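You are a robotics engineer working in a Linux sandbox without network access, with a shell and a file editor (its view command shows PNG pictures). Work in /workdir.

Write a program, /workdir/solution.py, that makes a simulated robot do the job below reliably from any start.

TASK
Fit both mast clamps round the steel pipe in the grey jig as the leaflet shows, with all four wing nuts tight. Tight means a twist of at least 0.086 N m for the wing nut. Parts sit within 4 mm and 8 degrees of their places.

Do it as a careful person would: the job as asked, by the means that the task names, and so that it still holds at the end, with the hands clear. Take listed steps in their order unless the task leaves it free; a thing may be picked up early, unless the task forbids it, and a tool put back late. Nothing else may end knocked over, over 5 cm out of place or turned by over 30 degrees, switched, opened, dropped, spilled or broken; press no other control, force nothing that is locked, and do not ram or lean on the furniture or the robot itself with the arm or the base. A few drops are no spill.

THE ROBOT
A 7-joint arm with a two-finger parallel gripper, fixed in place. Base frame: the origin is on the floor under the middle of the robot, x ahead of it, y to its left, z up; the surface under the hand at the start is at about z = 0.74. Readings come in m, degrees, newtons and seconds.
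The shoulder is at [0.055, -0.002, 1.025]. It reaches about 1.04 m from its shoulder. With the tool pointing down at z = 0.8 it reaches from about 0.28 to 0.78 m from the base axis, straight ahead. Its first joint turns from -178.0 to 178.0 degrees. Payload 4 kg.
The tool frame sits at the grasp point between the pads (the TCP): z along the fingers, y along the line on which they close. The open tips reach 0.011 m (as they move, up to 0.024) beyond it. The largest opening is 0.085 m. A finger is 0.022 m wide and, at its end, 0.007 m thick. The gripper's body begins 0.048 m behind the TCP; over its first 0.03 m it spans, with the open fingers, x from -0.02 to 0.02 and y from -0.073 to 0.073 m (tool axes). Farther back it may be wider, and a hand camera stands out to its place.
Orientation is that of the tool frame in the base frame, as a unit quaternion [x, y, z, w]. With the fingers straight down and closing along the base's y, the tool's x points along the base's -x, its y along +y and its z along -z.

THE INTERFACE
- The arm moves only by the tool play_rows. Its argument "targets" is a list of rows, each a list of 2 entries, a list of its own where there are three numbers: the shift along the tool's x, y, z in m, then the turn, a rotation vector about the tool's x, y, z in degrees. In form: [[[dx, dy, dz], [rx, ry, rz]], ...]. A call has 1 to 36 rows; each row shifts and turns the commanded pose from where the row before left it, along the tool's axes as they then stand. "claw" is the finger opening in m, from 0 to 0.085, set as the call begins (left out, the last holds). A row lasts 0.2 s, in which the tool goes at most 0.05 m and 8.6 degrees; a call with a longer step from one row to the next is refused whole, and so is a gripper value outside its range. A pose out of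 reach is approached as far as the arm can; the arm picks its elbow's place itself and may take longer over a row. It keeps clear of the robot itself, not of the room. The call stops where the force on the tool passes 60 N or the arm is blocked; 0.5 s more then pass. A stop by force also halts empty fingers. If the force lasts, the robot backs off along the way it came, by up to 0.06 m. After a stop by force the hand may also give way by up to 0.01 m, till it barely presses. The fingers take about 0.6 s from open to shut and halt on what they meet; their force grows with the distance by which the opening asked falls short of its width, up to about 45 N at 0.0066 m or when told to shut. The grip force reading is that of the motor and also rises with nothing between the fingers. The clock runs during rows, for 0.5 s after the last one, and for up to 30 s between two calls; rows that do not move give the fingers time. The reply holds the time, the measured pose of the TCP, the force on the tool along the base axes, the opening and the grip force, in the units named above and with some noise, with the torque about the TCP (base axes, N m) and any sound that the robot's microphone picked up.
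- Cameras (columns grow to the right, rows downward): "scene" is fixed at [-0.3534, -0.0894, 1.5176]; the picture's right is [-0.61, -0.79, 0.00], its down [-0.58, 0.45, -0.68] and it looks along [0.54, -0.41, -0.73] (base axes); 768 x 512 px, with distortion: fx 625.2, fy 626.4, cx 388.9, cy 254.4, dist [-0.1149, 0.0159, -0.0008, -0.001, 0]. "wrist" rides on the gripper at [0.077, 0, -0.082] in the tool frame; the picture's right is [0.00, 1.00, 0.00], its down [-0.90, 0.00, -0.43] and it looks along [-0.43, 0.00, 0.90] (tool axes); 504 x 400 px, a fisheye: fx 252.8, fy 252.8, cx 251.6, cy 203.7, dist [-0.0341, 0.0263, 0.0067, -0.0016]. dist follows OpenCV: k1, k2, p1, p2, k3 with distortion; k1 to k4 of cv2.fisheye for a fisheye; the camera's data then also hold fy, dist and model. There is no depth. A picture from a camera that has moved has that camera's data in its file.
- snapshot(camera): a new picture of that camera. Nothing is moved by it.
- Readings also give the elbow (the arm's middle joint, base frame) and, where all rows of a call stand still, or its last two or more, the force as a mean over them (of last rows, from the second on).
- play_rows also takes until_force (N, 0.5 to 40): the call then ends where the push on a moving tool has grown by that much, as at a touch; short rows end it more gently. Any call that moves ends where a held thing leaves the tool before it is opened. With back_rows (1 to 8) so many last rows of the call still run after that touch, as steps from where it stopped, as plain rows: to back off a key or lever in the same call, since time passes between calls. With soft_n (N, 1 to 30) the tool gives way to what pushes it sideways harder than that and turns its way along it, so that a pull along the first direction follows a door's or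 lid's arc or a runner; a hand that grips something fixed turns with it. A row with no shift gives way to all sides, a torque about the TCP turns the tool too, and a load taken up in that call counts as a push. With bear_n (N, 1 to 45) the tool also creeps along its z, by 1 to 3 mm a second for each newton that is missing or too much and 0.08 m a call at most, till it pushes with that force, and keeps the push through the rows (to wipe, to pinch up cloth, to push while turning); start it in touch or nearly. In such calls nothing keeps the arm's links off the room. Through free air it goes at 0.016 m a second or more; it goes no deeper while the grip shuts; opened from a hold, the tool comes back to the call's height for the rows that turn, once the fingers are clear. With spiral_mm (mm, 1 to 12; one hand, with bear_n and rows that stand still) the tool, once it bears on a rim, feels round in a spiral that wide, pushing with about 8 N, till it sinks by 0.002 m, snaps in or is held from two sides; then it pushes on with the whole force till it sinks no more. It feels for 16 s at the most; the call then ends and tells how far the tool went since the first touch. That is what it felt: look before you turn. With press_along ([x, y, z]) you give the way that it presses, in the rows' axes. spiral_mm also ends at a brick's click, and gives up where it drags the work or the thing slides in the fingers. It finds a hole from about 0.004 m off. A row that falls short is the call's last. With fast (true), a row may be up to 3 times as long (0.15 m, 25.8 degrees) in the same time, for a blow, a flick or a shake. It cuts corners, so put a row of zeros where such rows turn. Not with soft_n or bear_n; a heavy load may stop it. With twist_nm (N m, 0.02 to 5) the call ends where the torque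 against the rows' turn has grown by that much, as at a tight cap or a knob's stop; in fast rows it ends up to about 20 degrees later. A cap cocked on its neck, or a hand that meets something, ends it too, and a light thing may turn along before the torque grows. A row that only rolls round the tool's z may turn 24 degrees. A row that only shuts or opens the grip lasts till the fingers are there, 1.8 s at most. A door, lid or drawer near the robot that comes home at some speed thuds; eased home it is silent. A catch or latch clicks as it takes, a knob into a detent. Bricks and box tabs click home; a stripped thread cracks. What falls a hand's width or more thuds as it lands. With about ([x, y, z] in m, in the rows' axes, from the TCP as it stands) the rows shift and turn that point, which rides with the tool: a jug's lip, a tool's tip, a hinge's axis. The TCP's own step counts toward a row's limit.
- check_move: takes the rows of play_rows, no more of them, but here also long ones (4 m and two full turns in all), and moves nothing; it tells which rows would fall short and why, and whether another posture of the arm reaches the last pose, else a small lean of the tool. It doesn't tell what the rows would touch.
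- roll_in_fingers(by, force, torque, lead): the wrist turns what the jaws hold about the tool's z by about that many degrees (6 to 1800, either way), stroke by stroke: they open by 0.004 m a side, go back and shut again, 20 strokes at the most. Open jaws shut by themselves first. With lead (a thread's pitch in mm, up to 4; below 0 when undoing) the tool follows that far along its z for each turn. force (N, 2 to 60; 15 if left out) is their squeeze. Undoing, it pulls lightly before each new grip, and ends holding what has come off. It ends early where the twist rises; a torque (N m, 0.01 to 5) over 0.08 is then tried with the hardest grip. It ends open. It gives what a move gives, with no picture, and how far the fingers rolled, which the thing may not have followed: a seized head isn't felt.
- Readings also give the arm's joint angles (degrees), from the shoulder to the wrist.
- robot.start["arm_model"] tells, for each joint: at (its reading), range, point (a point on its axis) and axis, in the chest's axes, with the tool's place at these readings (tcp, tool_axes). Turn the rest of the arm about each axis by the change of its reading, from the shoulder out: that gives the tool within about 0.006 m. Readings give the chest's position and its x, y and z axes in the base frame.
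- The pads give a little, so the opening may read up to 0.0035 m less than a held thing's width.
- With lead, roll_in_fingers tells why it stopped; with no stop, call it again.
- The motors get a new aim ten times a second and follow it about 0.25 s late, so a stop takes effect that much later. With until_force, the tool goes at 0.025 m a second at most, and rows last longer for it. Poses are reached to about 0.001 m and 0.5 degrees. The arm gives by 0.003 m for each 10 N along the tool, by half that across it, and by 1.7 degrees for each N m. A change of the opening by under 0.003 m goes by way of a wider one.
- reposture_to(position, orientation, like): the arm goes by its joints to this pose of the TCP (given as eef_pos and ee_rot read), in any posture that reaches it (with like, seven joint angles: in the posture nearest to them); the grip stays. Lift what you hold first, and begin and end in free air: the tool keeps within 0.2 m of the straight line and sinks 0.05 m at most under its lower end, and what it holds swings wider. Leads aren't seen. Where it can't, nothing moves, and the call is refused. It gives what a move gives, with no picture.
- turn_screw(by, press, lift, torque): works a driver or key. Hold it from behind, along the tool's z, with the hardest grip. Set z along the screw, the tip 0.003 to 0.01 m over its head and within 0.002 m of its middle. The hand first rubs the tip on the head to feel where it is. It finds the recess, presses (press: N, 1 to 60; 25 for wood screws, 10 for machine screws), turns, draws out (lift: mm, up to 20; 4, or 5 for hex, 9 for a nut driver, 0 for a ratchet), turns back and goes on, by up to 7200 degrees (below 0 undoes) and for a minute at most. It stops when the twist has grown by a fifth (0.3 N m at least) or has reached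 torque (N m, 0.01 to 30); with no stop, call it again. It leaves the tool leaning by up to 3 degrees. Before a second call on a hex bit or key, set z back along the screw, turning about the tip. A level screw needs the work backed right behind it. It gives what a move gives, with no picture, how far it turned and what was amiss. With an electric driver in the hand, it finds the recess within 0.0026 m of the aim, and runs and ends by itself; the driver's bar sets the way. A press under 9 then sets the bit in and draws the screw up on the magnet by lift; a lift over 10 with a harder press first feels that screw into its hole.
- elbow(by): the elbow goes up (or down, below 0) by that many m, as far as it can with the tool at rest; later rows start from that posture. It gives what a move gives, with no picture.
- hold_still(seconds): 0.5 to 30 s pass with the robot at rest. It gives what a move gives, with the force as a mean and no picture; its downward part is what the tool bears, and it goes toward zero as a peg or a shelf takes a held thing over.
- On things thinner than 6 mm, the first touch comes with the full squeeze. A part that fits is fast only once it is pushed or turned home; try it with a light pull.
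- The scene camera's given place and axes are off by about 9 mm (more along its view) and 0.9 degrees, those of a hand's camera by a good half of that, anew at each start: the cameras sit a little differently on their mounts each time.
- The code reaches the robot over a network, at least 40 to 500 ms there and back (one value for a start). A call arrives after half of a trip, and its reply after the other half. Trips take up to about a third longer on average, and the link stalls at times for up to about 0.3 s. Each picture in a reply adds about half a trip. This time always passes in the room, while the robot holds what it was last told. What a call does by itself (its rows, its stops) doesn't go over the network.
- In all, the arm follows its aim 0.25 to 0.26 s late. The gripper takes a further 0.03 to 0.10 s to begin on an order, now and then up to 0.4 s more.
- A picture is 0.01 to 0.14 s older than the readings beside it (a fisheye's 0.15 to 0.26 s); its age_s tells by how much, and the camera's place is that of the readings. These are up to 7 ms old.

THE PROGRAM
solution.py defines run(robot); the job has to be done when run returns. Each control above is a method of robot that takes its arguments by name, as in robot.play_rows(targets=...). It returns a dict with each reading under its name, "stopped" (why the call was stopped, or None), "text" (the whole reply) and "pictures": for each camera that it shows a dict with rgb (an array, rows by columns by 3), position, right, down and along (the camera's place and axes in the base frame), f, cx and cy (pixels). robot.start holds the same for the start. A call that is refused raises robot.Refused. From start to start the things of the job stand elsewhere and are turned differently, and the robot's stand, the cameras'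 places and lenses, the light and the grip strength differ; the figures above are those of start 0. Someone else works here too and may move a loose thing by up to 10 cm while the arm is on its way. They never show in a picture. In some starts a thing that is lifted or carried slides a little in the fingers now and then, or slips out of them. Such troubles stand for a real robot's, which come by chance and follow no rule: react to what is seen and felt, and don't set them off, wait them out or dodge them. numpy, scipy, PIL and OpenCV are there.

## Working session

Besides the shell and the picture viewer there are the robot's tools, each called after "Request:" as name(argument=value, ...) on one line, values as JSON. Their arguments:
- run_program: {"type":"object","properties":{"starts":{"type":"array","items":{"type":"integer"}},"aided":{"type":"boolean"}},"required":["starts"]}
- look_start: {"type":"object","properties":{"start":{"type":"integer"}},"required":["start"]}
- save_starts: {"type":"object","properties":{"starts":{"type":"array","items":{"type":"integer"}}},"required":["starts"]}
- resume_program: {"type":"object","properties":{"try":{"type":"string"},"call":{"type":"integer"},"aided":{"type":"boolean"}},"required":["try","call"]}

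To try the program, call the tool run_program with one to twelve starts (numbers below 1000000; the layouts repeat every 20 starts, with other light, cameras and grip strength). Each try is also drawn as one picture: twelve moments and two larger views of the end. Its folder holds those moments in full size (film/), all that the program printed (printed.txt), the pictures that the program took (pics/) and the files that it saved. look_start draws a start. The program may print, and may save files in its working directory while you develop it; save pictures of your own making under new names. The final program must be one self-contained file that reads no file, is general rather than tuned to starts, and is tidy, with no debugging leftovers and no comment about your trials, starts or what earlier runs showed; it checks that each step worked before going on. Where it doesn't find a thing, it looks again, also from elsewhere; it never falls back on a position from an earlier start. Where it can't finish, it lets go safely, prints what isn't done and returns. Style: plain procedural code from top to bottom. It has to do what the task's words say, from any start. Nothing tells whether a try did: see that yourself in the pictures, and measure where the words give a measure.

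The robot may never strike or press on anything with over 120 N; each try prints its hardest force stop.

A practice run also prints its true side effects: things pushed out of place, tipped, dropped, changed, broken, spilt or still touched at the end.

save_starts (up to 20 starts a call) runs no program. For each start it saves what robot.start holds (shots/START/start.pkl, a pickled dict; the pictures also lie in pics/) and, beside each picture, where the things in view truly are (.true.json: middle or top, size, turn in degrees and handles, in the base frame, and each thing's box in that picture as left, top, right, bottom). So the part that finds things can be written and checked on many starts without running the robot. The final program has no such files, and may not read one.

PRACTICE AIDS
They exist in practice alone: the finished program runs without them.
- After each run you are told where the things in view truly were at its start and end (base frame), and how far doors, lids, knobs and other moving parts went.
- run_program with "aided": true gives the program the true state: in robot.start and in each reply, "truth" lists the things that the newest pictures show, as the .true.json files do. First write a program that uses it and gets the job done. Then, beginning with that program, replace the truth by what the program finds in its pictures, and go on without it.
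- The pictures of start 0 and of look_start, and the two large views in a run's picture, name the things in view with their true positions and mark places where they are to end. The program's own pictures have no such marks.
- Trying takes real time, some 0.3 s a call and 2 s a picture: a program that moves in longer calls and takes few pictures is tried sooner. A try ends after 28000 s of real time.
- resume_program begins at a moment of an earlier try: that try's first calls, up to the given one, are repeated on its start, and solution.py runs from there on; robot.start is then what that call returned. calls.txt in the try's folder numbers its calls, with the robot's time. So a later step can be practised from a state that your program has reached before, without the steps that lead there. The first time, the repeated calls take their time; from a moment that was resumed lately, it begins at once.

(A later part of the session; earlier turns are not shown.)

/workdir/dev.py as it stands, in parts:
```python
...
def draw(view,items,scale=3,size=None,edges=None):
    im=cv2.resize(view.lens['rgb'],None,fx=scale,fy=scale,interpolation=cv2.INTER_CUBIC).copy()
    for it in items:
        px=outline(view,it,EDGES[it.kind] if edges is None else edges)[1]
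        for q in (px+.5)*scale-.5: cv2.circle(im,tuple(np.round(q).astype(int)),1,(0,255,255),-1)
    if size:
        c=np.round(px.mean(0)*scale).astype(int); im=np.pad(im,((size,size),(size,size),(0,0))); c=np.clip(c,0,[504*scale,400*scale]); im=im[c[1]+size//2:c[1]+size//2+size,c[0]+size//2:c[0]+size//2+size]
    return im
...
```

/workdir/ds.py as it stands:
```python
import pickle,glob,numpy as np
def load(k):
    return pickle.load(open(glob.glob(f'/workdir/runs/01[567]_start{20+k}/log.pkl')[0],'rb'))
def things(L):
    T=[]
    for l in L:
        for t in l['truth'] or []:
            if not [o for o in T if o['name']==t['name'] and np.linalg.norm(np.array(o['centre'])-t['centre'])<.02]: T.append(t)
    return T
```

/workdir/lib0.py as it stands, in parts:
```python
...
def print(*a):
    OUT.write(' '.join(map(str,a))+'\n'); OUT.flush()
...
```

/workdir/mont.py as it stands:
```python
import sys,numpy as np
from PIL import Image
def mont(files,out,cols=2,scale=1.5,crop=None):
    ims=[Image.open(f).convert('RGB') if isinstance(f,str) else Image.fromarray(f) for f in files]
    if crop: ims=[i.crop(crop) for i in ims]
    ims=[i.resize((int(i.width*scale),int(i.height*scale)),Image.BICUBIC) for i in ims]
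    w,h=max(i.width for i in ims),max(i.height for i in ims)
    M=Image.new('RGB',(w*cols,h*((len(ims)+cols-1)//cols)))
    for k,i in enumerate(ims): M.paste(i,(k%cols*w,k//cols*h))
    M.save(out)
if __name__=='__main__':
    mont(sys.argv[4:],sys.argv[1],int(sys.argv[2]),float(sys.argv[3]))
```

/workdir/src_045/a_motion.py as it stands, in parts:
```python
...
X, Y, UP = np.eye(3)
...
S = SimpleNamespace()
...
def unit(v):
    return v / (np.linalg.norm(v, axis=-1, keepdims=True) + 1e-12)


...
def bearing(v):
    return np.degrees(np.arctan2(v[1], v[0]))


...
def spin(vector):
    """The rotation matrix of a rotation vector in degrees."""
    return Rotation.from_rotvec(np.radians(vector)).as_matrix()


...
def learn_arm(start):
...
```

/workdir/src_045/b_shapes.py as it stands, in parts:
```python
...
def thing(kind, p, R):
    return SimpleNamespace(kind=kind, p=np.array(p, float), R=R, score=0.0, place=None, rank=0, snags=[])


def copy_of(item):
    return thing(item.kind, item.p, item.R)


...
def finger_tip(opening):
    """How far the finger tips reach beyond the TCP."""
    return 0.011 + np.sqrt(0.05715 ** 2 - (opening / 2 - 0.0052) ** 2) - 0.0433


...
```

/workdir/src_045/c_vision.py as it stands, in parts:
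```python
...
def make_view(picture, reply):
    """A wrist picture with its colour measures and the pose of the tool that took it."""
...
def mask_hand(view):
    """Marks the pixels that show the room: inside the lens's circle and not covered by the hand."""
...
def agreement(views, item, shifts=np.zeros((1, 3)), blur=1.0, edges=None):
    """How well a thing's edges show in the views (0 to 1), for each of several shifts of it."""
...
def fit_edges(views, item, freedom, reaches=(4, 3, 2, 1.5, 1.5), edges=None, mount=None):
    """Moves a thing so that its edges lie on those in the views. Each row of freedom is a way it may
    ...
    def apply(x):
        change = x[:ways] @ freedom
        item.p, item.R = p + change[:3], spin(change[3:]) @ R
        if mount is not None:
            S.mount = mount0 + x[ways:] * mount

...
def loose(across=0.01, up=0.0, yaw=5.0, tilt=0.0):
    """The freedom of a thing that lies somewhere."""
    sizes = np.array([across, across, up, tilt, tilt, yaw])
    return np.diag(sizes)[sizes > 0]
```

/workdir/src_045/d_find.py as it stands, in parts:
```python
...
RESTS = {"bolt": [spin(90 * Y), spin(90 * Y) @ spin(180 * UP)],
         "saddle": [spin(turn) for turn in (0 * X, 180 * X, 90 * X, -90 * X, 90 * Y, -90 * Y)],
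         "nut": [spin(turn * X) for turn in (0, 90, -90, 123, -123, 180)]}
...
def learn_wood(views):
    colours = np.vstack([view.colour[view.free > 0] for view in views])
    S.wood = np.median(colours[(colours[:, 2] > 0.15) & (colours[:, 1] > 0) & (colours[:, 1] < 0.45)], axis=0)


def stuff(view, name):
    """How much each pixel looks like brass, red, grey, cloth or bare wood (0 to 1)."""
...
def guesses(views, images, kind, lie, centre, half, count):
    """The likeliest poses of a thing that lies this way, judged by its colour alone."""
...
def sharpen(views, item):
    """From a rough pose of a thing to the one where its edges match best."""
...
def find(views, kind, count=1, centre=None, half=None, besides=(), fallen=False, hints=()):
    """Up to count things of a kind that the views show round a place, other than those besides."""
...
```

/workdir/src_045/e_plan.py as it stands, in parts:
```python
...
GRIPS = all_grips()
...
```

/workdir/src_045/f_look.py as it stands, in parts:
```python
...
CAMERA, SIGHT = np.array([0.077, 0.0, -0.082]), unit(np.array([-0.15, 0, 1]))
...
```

View /workdir/m1.png

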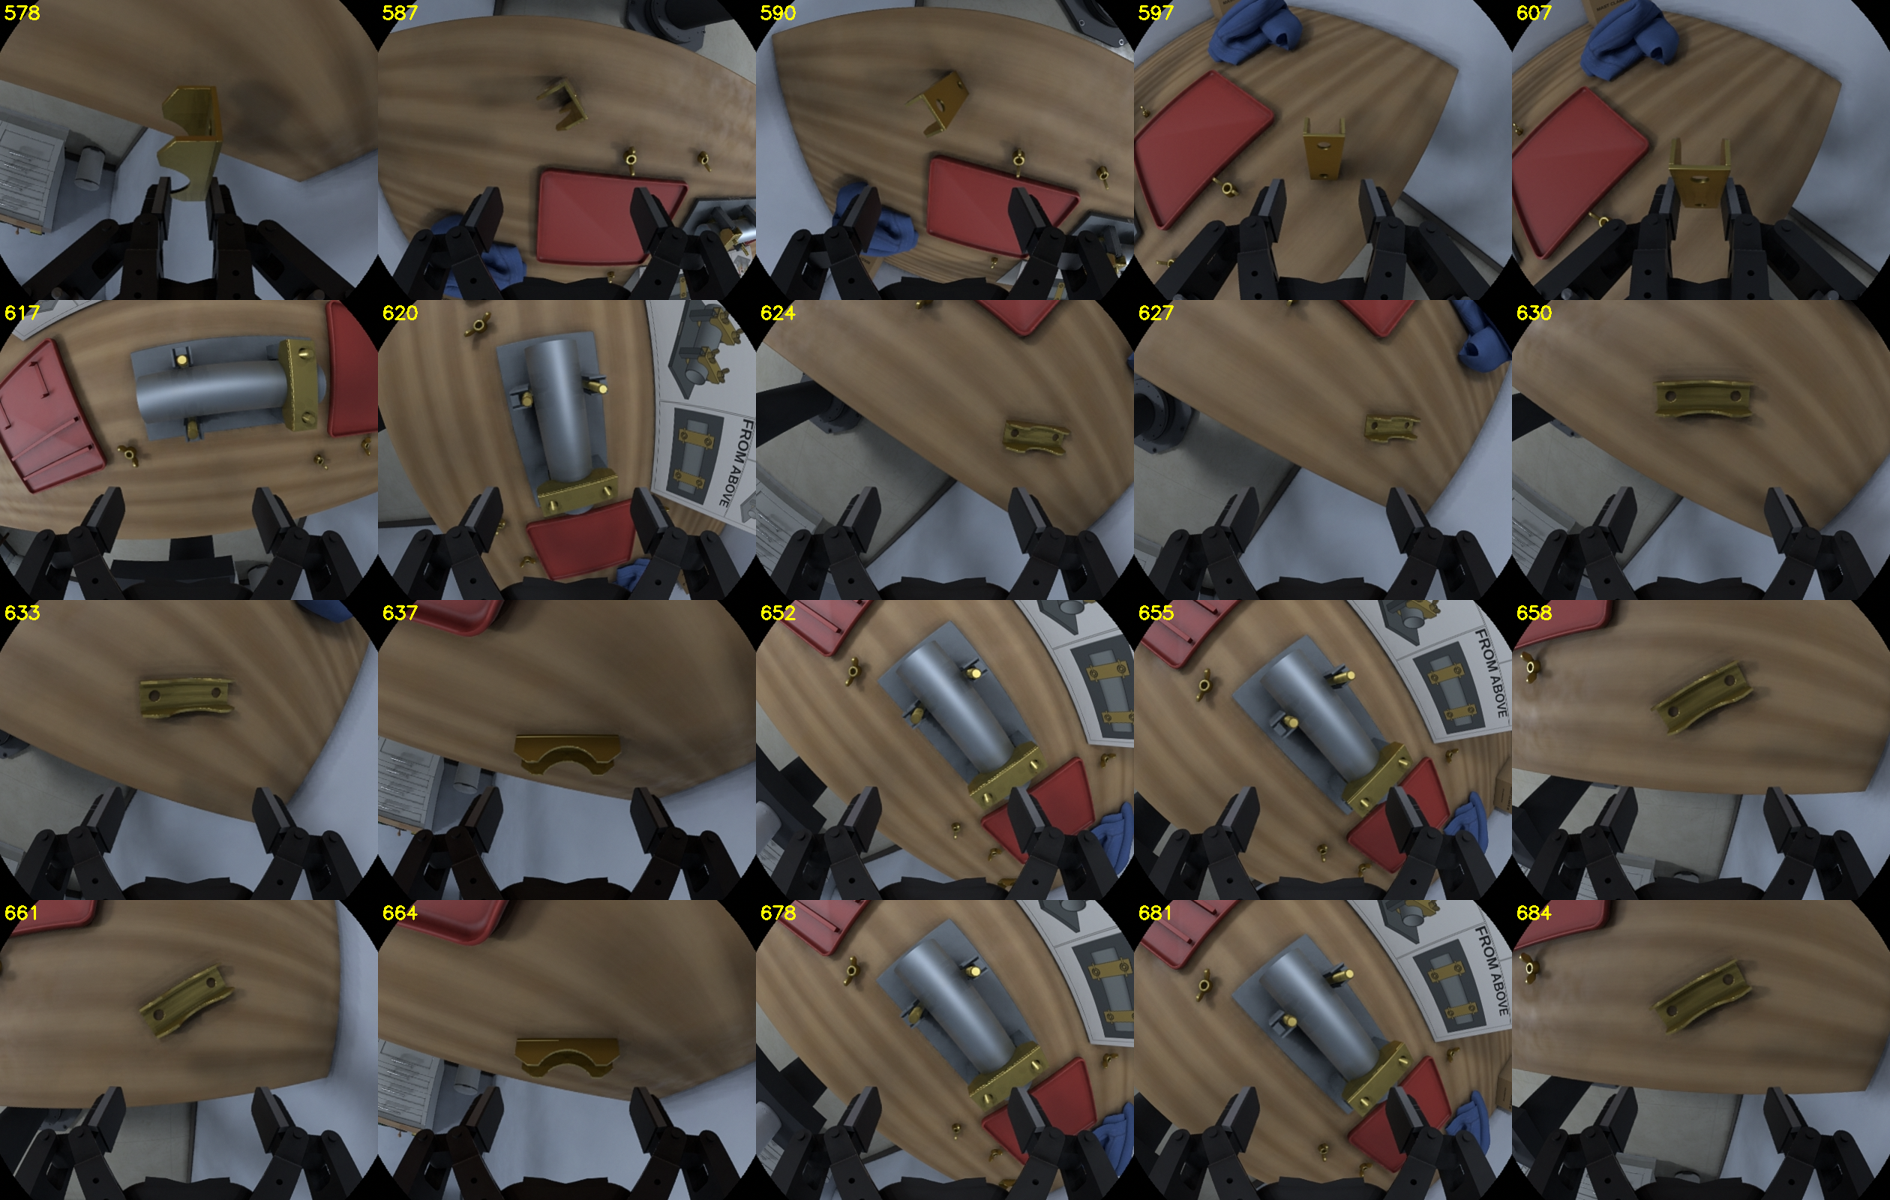

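View /workdir/m2.png

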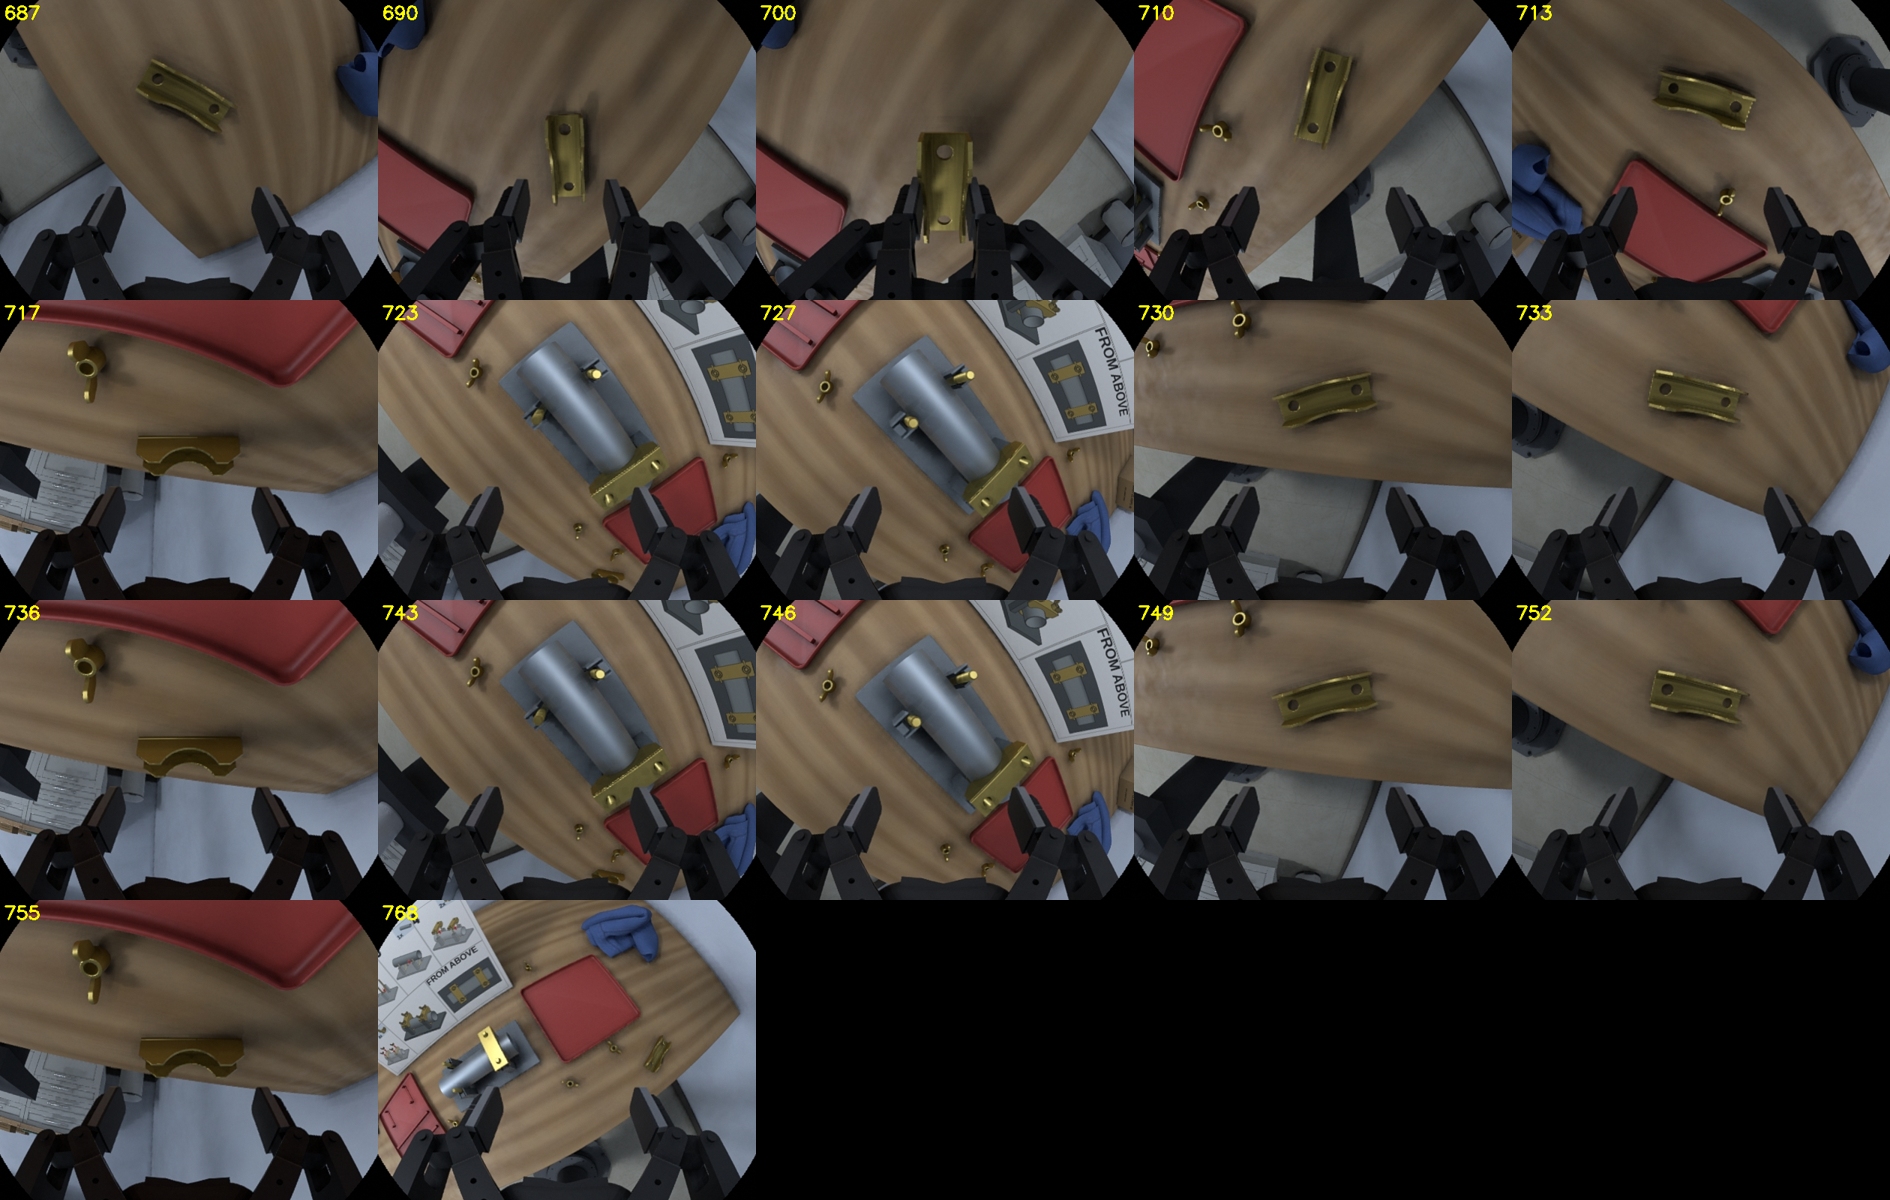

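```bash
cd /workdir; cat > t49.py <<'E'
import dev,sys,json,time
from dev import *
import PIL.Image as I
P='runs/045_start138/pics/'
NOM=np.column_stack([[0,1,0],unit(np.array([-.9,0,-.43])),unit(np.array([-.43,0,.9]))])
def gv(i,op=.085):
    pic=json.load(open(P+'%03d_wrist.json'%i)); pic['rgb']=np.array(I.open(P+'%03d_wrist.png'%i).convert('RGB'))
    A=np.column_stack([pic['right'],pic['down'],pic['along']]); R=Rotation.from_matrix(A@NOM.T)
    return mask_hand(make_view(pic,dict(opening=op,eef_pos=np.array(pic['position'])-R.apply(CAMERA),ee_rot=R.as_quat())))
def setup():
    S.calibrated=False; S.table=.74; S.mount=np.r_[NOM.T@CAMERA,0,0,0]; S.things=[]; S.held=None
    learn_arm(pickle.load(open('/workdir/shots/18/start.pkl','rb'))); S.middle=-10
    learn_wood([gv(i) for i in (5,8,12,15)])
    V=[gv(i) for i in (19,24,28,32,36,39,44,48)]
    S.jig=thing('jig',[.593,-.128,.74],spin(-90*UP))
    fit_edges(V,S.jig,loose(0.01,0.01,3),(16,10,6,4,3,2,1.5,1.5),mount=np.array([0.005]*3+[0.01]*3)); S.calibrated=True; S.table=S.jig.p[2]
    S.things=[S.jig]
    print(S.jig.p*1e3,S.jig.score)
if __name__=='__main__':
    setup()
    for a,b,c in ((394,397,400),(433,438,0),(441,444,447),(468,471,474),(494,497,500),(528,531,534),(563,566,569),(587,590,597),(624,627,0),(630,633,637),(658,661,664),(684,687,690),(710,713,717),(730,733,736),(749,752,755)):
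        V=[gv(a),gv(b)]
        f=find(V,'saddle',1,np.array([.41,-.46,.75]),.12,[],True)
        T=sorted(S.trials,key=lambda t:-t.merit)[:3]
        s=''
        if c and f:
            v=gv(c,.06); it=copy_of(f[0]); fit_edges(V+[v],it,loose(0.002,0.001,3,1)); s='pre %.2f'%agreement([v],it)[0]
        print(a,[(np.round(t.R[2],1).tolist(),round(t.p[2]*1e3),round(float(t.score),2),round(float(t.merit),2)) for t in T],s)
E
ls shots | tr '\n' ' '; time python t49.py
```

```text
0 1 10 11 114 12 13 14 15 16 17 18 19 2 3 4 47 5 52 6 7 78 8 9 [ 593.93 -127.76  739.98] 0.8104307852619664
394 [([0.0, -1.0, 0.1], 754, 0.7, 0.58), ([-0.0, 1.0, 0.1], 754, 0.7, 0.57), ([0.0, 0.1, 1.0], 767, 0.38, 0.29)] pre 0.70
433 [([0.0, -0.0, -1.0], 742, 0.84, 0.61), ([-0.1, -0.0, 1.0], 752, 0.73, 0.6), ([0.1, 1.0, -0.0], 741, 0.58, 0.44)] 
441 [([0.0, -0.0, -1.0], 741, 0.81, 0.61), ([-0.1, -0.1, 1.0], 757, 0.53, 0.45), ([-0.1, -1.0, 0.0], 753, 0.56, 0.43)] pre 0.79
468 [([-0.0, 0.0, -1.0], 741, 0.81, 0.63), ([-0.0, 0.0, -1.0], 741, 0.81, 0.63), ([-0.0, -0.0, 1.0], 759, 0.54, 0.46)] pre 0.82
494 [([0.0, 0.0, -1.0], 740, 0.85, 0.66), ([-0.0, -0.1, 1.0], 759, 0.58, 0.51), ([0.1, -1.0, 0.0], 751, 0.55, 0.42)] pre 0.82
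528 [([0.2, -1.0, 0.0], 747, 0.37, 0.14), ([-0.2, 0.2, 1.0], 764, 0.3, 0.14), ([0.0, 1.0, -0.1], 758, 0.27, 0.11)] 
563 [([0.0, 1.0, -0.0], 754, 0.65, 0.52), ([0.0, -0.2, 1.0], 765, 0.38, 0.29), ([0.0, 1.0, -0.1], 759, 0.42, 0.23)] pre 0.65
587 [([0.2, -1.0, 0.0], 743, 0.32, 0.14), ([-0.1, -1.0, -0.0], 753, 0.31, 0.14), ([-0.1, -1.0, 0.1], 750, 0.31, 0.13)] 
624 [([-0.0, -0.0, -1.0], 743, 0.75, 0.6), ([-0.1, 1.0, -0.1], 757, 0.58, 0.44), ([-0.1, 0.0, 1.0], 755, 0.5, 0.44)] 
630 [([-0.0, -1.0, 0.2], 747, 0.63, 0.5), ([-0.0, -0.2, 1.0], 759, 0.41, 0.33), ([0.0, 1.0, 0.1], 756, 0.49, 0.33)] pre 0.23
658 [([-0.3, -0.9, 0.2], 756, 0.64, 0.49), ([-0.0, -0.2, 1.0], 761, 0.45, 0.34), ([0.1, 1.0, -0.0], 753, 0.43, 0.29)] pre 0.18
684 [([-0.2, -1.0, 0.2], 756, 0.6, 0.46), ([-0.1, -0.2, 1.0], 756, 0.45, 0.37), ([0.0, -0.0, -1.0], 741, 0.47, 0.34)] pre 0.43
710 [([0.0, 0.0, -1.0], 741, 0.83, 0.62), ([0.1, -0.1, 1.0], 754, 0.64, 0.55), ([0.0, -1.0, -0.0], 750, 0.59, 0.45)] pre 0.49
730 [([-0.0, -0.0, -1.0], 741, 0.82, 0.62), ([0.0, 0.0, 1.0], 754, 0.61, 0.53), ([0.1, -1.0, 0.1], 747, 0.63, 0.49)] pre 0.43
749 [([-0.0, -0.0, -1.0], 741, 0.82, 0.61), ([0.1, 0.1, 1.0], 754, 0.61, 0.54), ([0.1, -1.0, 0.1], 747, 0.63, 0.49)] pre 0.51
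real	0m9.161s
user	0m9.135s
sys	0m0.107s
```

```bash
cd /workdir; cat > t50.py <<'E'
from t49 import *
setup()
ims=[]
for a,b,c in ((630,633,637),(658,661,664),(684,687,690),(730,733,736)):
    V=[gv(a),gv(b)]
    for v in V: v.image=stuff(v,'brass')
    G=guesses(V,[v.image for v in V],'saddle',RESTS['saddle'][1],np.array([.41,-.46,.75]),.12,4)
    for g in G[:2]:
        s=sharpen(V,g); print(a,g.p*1e3,bearing(g.R[:,0]),'->',s.p*1e3,bearing(s.R[:,0]),s.R[2],s.score)
    s=sharpen(V,G[0])
    ims+=[draw(V[0],[G[0]],2,360),draw(V[0],[s],2,360),draw(V[1],[s],2,360),draw(gv(c),[s],2,360)]
mont(ims,'m.png',4,1)
E
python t50.py
```

```text
[ 593.93 -127.76  739.98] 0.8104307852619664
630 [ 434.   -553.    739.98] 132.0 -> [ 435.36 -557.31  741.79] 123.96422376709731 [ 0.01 -0.04 -1.  ] 0.3877290300731803
658 [ 434.   -553.    739.98] 132.0 -> [ 435.31 -557.15  740.58] 123.62301467714546 [-0.02 -0.04 -1.  ] 0.34507862272349177
658 [ 470.   -400.    739.98] 24.0 -> [ 469.79 -393.26  744.07] 14.860122606173428 [ 0.07 -0.13 -0.99] 0.15169524764609277
684 [ 437.   -556.    739.98] 132.0 -> [ 440.77 -564.66  741.12] 123.43467769812692 [ 0.03 -0.03 -1.  ] 0.4679759601785445
684 [ 470.   -400.    739.98] 24.0 -> [ 468.75 -395.42  745.26] 13.272400804315305 [ 0.11 -0.16 -0.98] 0.17506016906674435
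730 [ 419.   -463.    739.98] 108.0 -> [ 418.66 -464.15  741.26] 112.64135572462101 [-0.02 -0.01 -1.  ] 0.8193279052121154
730 [ 473.   -409.    739.98] 72.0 -> [ 480.04 -405.32  743.04] 78.20708775032836 [-0.08  0.02 -1.  ] 0.13836077361555738
```

View /workdir/m.png

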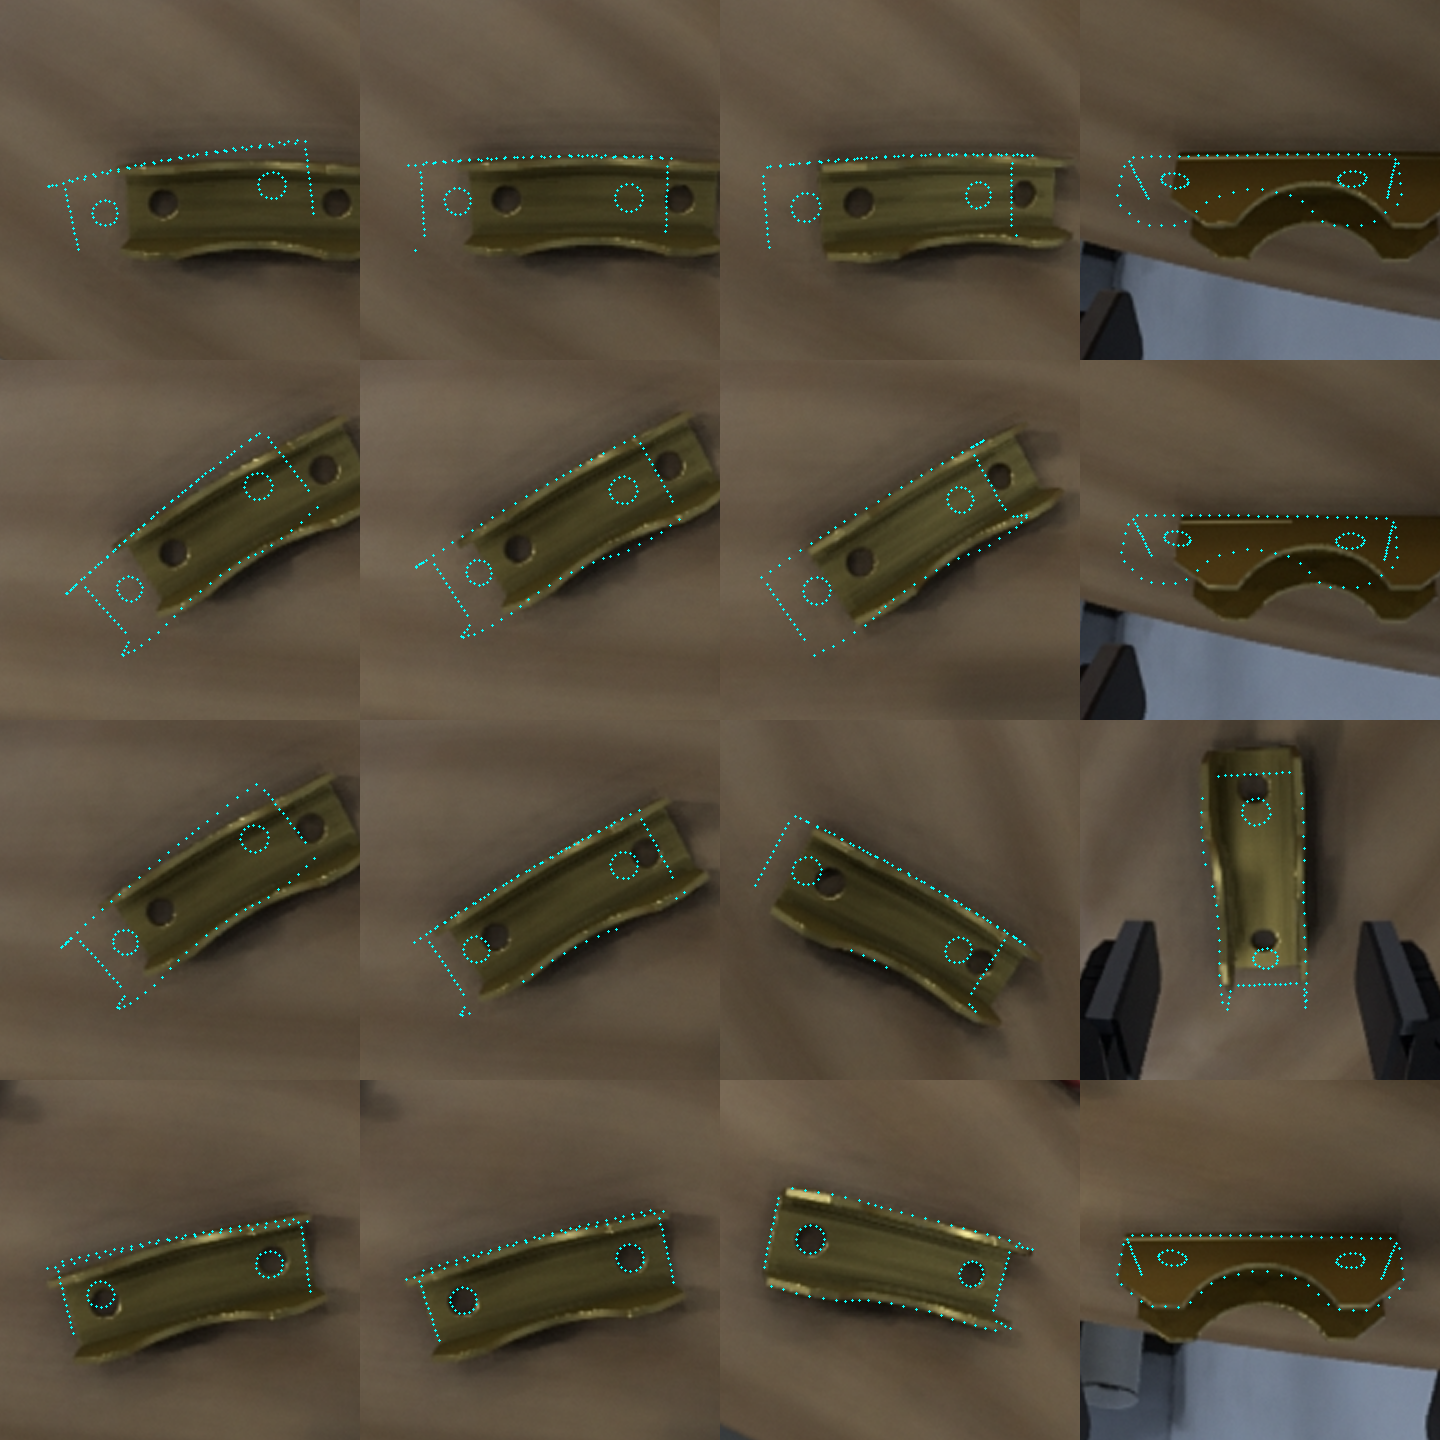

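```bash
cd /workdir; cat > t51.py <<'E'
from dev import *
from scipy.spatial import Delaunay
g=np.stack(np.meshgrid(np.arange(-41,41.1,.5),np.arange(-14,14.1,.5),np.arange(-24,.1,.5),indexing='ij'),-1).reshape(-1,3)
arch=np.interp(abs(g[:,0]),[0,12,20,31,41],[-12,-15,-24,-24,-16])
g=g[((g[:,2]>=-2.5)|((abs(g[:,1])>=11.5)&(g[:,2]>=arch)))&(abs(g[:,1])+g[:,2]<=13)]/1e3
def patch(h):
    q=(g-h.p)@h.R; tip=finger_tip(h.width)
    q=q[(abs(q[:,0])<.011)&(q[:,2]<tip)&(q[:,2]>tip-.035)]
    if not len(q): return 'none'
    w=np.ptp(q[:,1]); A=q[q[:,1]>q[:,1].max()-.0004][:,[0,2]]; B=q[q[:,1]<q[:,1].min()+.0004][:,[0,2]]
    G=np.stack(np.meshgrid(np.arange(-.011,.011,.0005),np.arange(tip-.035,tip,.0005)),-1).reshape(-1,2)
    try: both=G[(Delaunay(A).find_simplex(G)>=0)&(Delaunay(B).find_simplex(G)>=0)]
    except Exception: both=G[:0]
    return 'w %.1f area %.0f'%(w*1e3,len(both)*.25)
seen=set()
for h in GRIPS['saddle']:
    z=h.R[:,2]; s='%.0f z %s at %s %s cost %.1f'%(h.width*1e3,np.array([abs(z[0]),abs(z[1]),z[2]]),((h.p+h.R[:,2]*finger_tip(h.width))*1e3*np.r_[np.where(abs(z[:2])>.01,np.sign(z[:2]),np.sign(h.p[:2]+1e-9)),1]).round()+0,patch(h),h.cost)
    if s not in seen: seen.add(s); print(s)
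print(len(GRIPS['saddle']))
E
python t51.py; sed -n 1,200p src/a_motion.py
```

```text
28 z [ 0.  0. -1.] at [ 0.  0. -7.] w 28.0 area 116 cost 0.0
28 z [ 0.  0. -1.] at [  0.   0. -12.] w 28.0 area 220 cost 1.0
28 z [ 0.  0. -1.] at [ 18.   0. -12.] w 28.0 area 220 cost 1.5
82 z [ 0.  0. -1.] at [  0.   0. -12.] w 82.0 area 52 cost 4.0
28 z [ 0.21  0.   -0.98] at [ 0.  0. -6.] w 28.0 area 109 cost 0.4
28 z [ 0.21  0.   -0.98] at [  0.   0. -10.] w 28.0 area 186 cost 1.4
28 z [ 0.21  0.   -0.98] at [ 18.   0. -10.] w 28.0 area 186 cost 1.9
28 z [ 0.21  0.   -0.98] at [-18.   0. -10.] w 28.0 area 186 cost 1.9
82 z [ 0.    0.21 -0.98] at [  0.   0. -10.] w 82.0 area 130 cost 4.4
28 z [ 0.41  0.   -0.91] at [ 2.  0. -4.] w 28.0 area 69 cost 0.8
28 z [ 0.41  0.   -0.91] at [-1.  0. -8.] w 28.0 area 148 cost 1.8
28 z [ 0.41  0.   -0.91] at [17.  0. -8.] w 28.0 area 148 cost 2.3
28 z [ 0.41  0.   -0.91] at [-19.   0.  -8.] w 28.0 area 148 cost 2.3
82 z [ 0.    0.41 -0.91] at [ 0. -1. -8.] w 82.0 area 144 cost 4.8
28 z [ 0.59  0.   -0.81] at [ 5.  0. -6.] w 28.0 area 120 cost 2.2
28 z [ 0.59  0.   -0.81] at [23.  0. -6.] w 28.0 area 120 cost 2.7
28 z [ 0.59  0.   -0.81] at [-13.   0.  -6.] w 28.0 area 120 cost 2.7
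82 z [ 0.    0.59 -0.81] at [ 0.  5. -6.] w 82.0 area 55 cost 5.2
28 z [ 0.74  0.   -0.67] at [ 9.  0. -4.] w 28.0 area 114 cost 2.6
28 z [ 0.74  0.   -0.67] at [27.  0. -4.] w 28.0 area 114 cost 3.1
28 z [ 0.74  0.   -0.67] at [-9.  0. -4.] w 28.0 area 114 cost 3.1
82 z [ 0.    0.74 -0.67] at [ 0.  9. -4.] w 82.0 area 52 cost 5.6
28 z [0. 0. 1.] at [ 25.   0. -10.] w 28.0 area 260 cost 1.0
82 z [0. 0. 1.] at [  0.   0. -10.] none cost 4.0
24 z [ 0.  1. -0.] at [ 25.   0. -12.] w 24.0 area 22 cost 1.0
82 z [ 0.  1. -0.] at [  0.   0. -12.] w 82.0 area 130 cost 4.0
82 z [ 0.  1. -0.] at [  0.   0. -12.] w 82.0 area 129 cost 4.0
28 z [0.34 0.   0.94] at [ 24.   0. -14.] w 28.0 area 181 cost 1.7
82 z [0.   0.34 0.94] at [  0.  -1. -14.] w 82.0 area 3 cost 4.7
24 z [ 0.34  0.94 -0.  ] at [ 24.  -4. -12.] w 24.0 area 16 cost 1.7
82 z [ 0.    0.94 -0.34] at [  0.  -4. -11.] w 82.0 area 137 cost 4.7
82 z [0.   0.94 0.34] at [  0.  -4. -13.] w 82.0 area 52 cost 4.7
28 z [0.59 0.   0.81] at [ 29.   0. -16.] w 28.0 area 155 cost 2.2
82 z [0.   0.59 0.81] at [  0.   4. -16.] w 72.0 area 0 cost 5.2
24 z [ 0.59  0.81 -0.  ] at [ 29.  -6. -12.] w 24.0 area 16 cost 2.2
82 z [ 0.    0.81 -0.59] at [  0.  -6. -16.] w 82.0 area 76 cost 5.2
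82 z [0.   0.81 0.59] at [ 0. -6. -8.] w 82.0 area 46 cost 5.2
28 z [0.71 0.   0.71] at [ 33.   0. -18.] w 28.0 area 152 cost 2.5
82 z [0.   0.71 0.71] at [  0.   8. -18.] w 68.0 area 0 cost 5.5
24 z [ 0.71  0.71 -0.  ] at [ 33.  -8. -12.] w 24.0 area 16 cost 2.5
82 z [ 0.    0.71 -0.71] at [  0.  -8. -20.] w 82.0 area 50 cost 5.5
82 z [0.   0.71 0.71] at [ 0. -8. -4.] w 82.0 area 54 cost 5.5
28 z [0.81 0.   0.59] at [ 36.   0. -19.] w 28.0 area 159 cost 2.8
82 z [0.   0.81 0.59] at [  0.  11. -19.] w 72.0 area 0 cost 5.8
24 z [ 0.81  0.59 -0.  ] at [ 36.  -9. -12.] w 24.0 area 17 cost 2.8
82 z [ 0.    0.59 -0.81] at [  0.  -9. -23.] w 82.0 area 46 cost 5.8
82 z [0.   0.59 0.81] at [ 0. -9. -1.] w 82.0 area 76 cost 5.8
82 z [ 0.  1. -0.] at [  0.   0. -12.] w 82.0 area 122 cost 4.0
82 z [ 0.  1. -0.] at [  0.   0. -12.] w 82.0 area 127 cost 4.0
182
"""Fits two mast clamps round a steel pipe in a jig: U-bolts, pipe, saddles, wing nuts."""
from itertools import product
from types import SimpleNamespace

import cv2
import numpy as np
from scipy import ndimage, optimize
from scipy.spatial import ConvexHull, KDTree
from scipy.spatial.transform import Rotation

X, Y, UP = np.eye(3)

# What the program knows: the robot, its last reply, its commanded pose and the things found.
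S = SimpleNamespace()


class Setback(Exception):
    """A step did not work out; it may be tried again."""


# ---------------------------------------------------------------- geometry

def unit(v):
    return v / (np.linalg.norm(v, axis=-1, keepdims=True) + 1e-12)


def heading(degrees):
    return np.array([np.cos(np.radians(degrees)), np.sin(np.radians(degrees)), 0.0])


def bearing(v):
    return np.degrees(np.arctan2(v[1], v[0]))


def wrap(degrees, period=360):
    return (degrees + period / 2) % period - period / 2


def spin(vector):
    """The rotation matrix of a rotation vector in degrees."""
    return Rotation.from_rotvec(np.radians(vector)).as_matrix()


def turn_between(R0, R1):
    """The rotation vector in degrees, in the axes of R0, that leads to R1."""
    return np.degrees(Rotation.from_matrix(R0.T @ R1).as_rotvec())


def turn_onto(a, b):
    """The shortest rotation vector in degrees from one direction to another."""
    return unit(np.cross(a, b) + 1e-9 * X) * np.degrees(np.arccos(np.clip(a @ b, -1, 1)))


def inside(hull, points):
    """How far points lie inside a convex outline on the floor, given by the equations of its sides."""
    return -(points[..., :2] @ hull[:, :2].T + hull[:, 2]).max(-1)


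def pointing_down(yaw, lean=0.0, toward=0.0):
    """Tool axes with x heading to yaw, the back of the hand then leaning toward a heading."""
    R = np.column_stack([heading(yaw), heading(yaw - 90), -UP])
    return spin(lean * heading(toward + 90)) @ R


# ---------------------------------------------------------------- the arm

def learn_arm(start):
    S.arm, S.chest = start["arm_model"], np.array(start["chest position"])
    point = np.array(S.arm["point"])
    S.shoulder = S.chest + [point[0][0], point[0][1], point[1][2]]
    S.upper_arm = np.linalg.norm(point[3] - point[1])
    S.forearm = np.linalg.norm(point[5] - point[3])
    S.hand_length = np.linalg.norm(S.arm["tcp"] - point[5])


def azimuth(p):
    return bearing(p - S.shoulder)


def radius(p):
    return np.linalg.norm((p - S.shoulder)[:2])


def forward(joints):
    """The pose of the tool at these joint angles."""
    p, R = np.array(S.arm["tcp"]), np.array(S.arm["tool_axes"]).T
    for point, axis, angle in list(zip(S.arm["point"], S.arm["axis"], joints - np.array(S.arm["at"])))[::-1]:
        turn = spin(angle * np.array(axis))
        p, R = point + turn @ (p - point), turn @ R
    return S.chest + p, R


def posture(p, R):
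    """The joint angles that reach a pose with the elbow up. The last three are the wrist's swing, bend and twist."""
    wrist = p - S.hand_length * R[:, 2] - S.shoulder
    stretch, out = np.linalg.norm(wrist), heading(bearing(wrist))
    rise = np.arcsin(wrist[2] / stretch)
    upper, lower = (np.arccos(min(1, max(-1, (stretch ** 2 + a ** 2 - b ** 2) / (2 * stretch * a))))
                    for a, b in ((S.upper_arm, S.forearm), (S.forearm, S.upper_arm)))
    x, y, z = (np.cos(rise - lower) * out + np.sin(rise - lower) * UP) @ R
    inward = (np.sin(rise - lower) * out - np.cos(rise - lower) * UP) @ R[:, 2]
    sideways = out[1] * R[0, 2] - out[0] * R[1, 2]
    sign = -1 if inward < -0.4 * np.hypot(x, y) else 1
    return np.degrees([np.arctan2(out[1], out[0]), np.pi / 2 - rise - upper, 0, upper + lower,
                       np.arctan2(sign * sideways, sign * inward), sign * np.arccos(z), np.arctan2(sign * y, sign * x)])


def twist_at(p, R):
    return posture(p, R)[6]


def reachable(p, R):
    *_, elbow, _, bend, twist = posture(p, R)
    return 15 < elbow < 141 and -75 < bend < 112 and abs(twist) < (168 if bend > 20 else 135) and radius(p) > 0.28


def well_bent(joints):
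    """Whether the wrist is so far from straight that a move from or to here cannot flip it over."""
    return joints[5] > 18 and abs(joints[4]) < 80


def with_twist(p, R, twist):
    """The tool axes R rolled so that the last joint reads this twist."""
    return R @ spin((twist_at(p, R) - twist) * UP)


def drawn_in(p, R):
    """The place p, moved along the arm's radius if that is needed to reach it."""
    out = heading(azimuth(p))
    for shift in sorted(np.arange(-0.3, 0.3, 0.005), key=abs):
        if reachable(p + shift * out, with_twist(p + shift * out, R, 0)):
            return p + shift * out
    return p


def measured():
    return np.array(S.reply["eef_pos"]), Rotation.from_quat(S.reply["ee_rot"]).as_matrix()


def joints_now():
    return np.array(S.reply["joint angles"])


def follow(poses, **options):
    """Leads the tool through these poses. Returns why it was stopped, or None."""
    for first in range(0, len(poses), 36):
        rows = []
        for p, R in poses[first:first + 36]:
            rows.append([(S.R.T @ (p - S.p)).tolist(), turn_between(S.R, R).tolist()])
            S.p, S.R = p, R
        S.reply = S.robot.play_rows(targets=rows, **options)
        note("rows", len(rows), options)
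        p, R = measured()
        if S.reply["stopped"] or "out of reach" in S.reply["text"]:
            S.p, S.R = p, R
            return S.reply["stopped"] or "fell short"
        if np.linalg.norm(p - S.p) > 0.012 or np.linalg.norm(turn_between(R, S.R)) > 4:
            return "fell short"
    return None


def must(stopped, unless=None):
    if stopped and not (unless and unless in stopped):
        raise Setback("a move was stopped: " + stopped)


def eased(count):
    """Fractions of a way, in about count even steps with a gentler first and last one."""
    steps = np.ones(max(1, int(np.ceil(count))))
    if len(steps) > 1:
        steps = np.r_[0.4, steps, 0.4]
    return np.cumsum(steps) / steps.sum()


def line(p0, R0, p1, R1, step=0.04):
    turn = turn_between(R0, R1)
    count = max(np.linalg.norm(p1 - p0) / step, np.linalg.norm(turn) / 8)
    return [(p0 + t * (p1 - p0), R0 @ spin(t * turn)) for t in eased(count)]


def unrolled(p, z):
    """Tool axes along z with x pointing away from the robot."""
    x = unit(np.cross(z, heading(azimuth(p) + 90)))
    return np.column_stack([x, np.cross(z, x), z])


def arc(p0, R0, p1, R1):
    """Poses round the robot from one pose to another that keep the last joint in its range."""
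    def winding(p, R):
        twist = twist_at(p, R)
        return twist + wrap(-turn_between(unrolled(p, R[:, 2]), R)[2] - twist)

    roll0, roll1 = winding(p0, R0), winding(p1, R1)
    if R0 is S.R:
        joints = joints_now()
        roll0 += 360 * round((joints[6] + joints[4] * np.cos(np.radians(joints[5])) - roll0) / 360)
    swing = wrap(azimuth(p1) - azimuth(p0))

    def pose(t):
        p = S.shoulder + (radius(p0) + t * (radius(p1) - radius(p0))) * heading(azimuth(p0) + t * swing)
```

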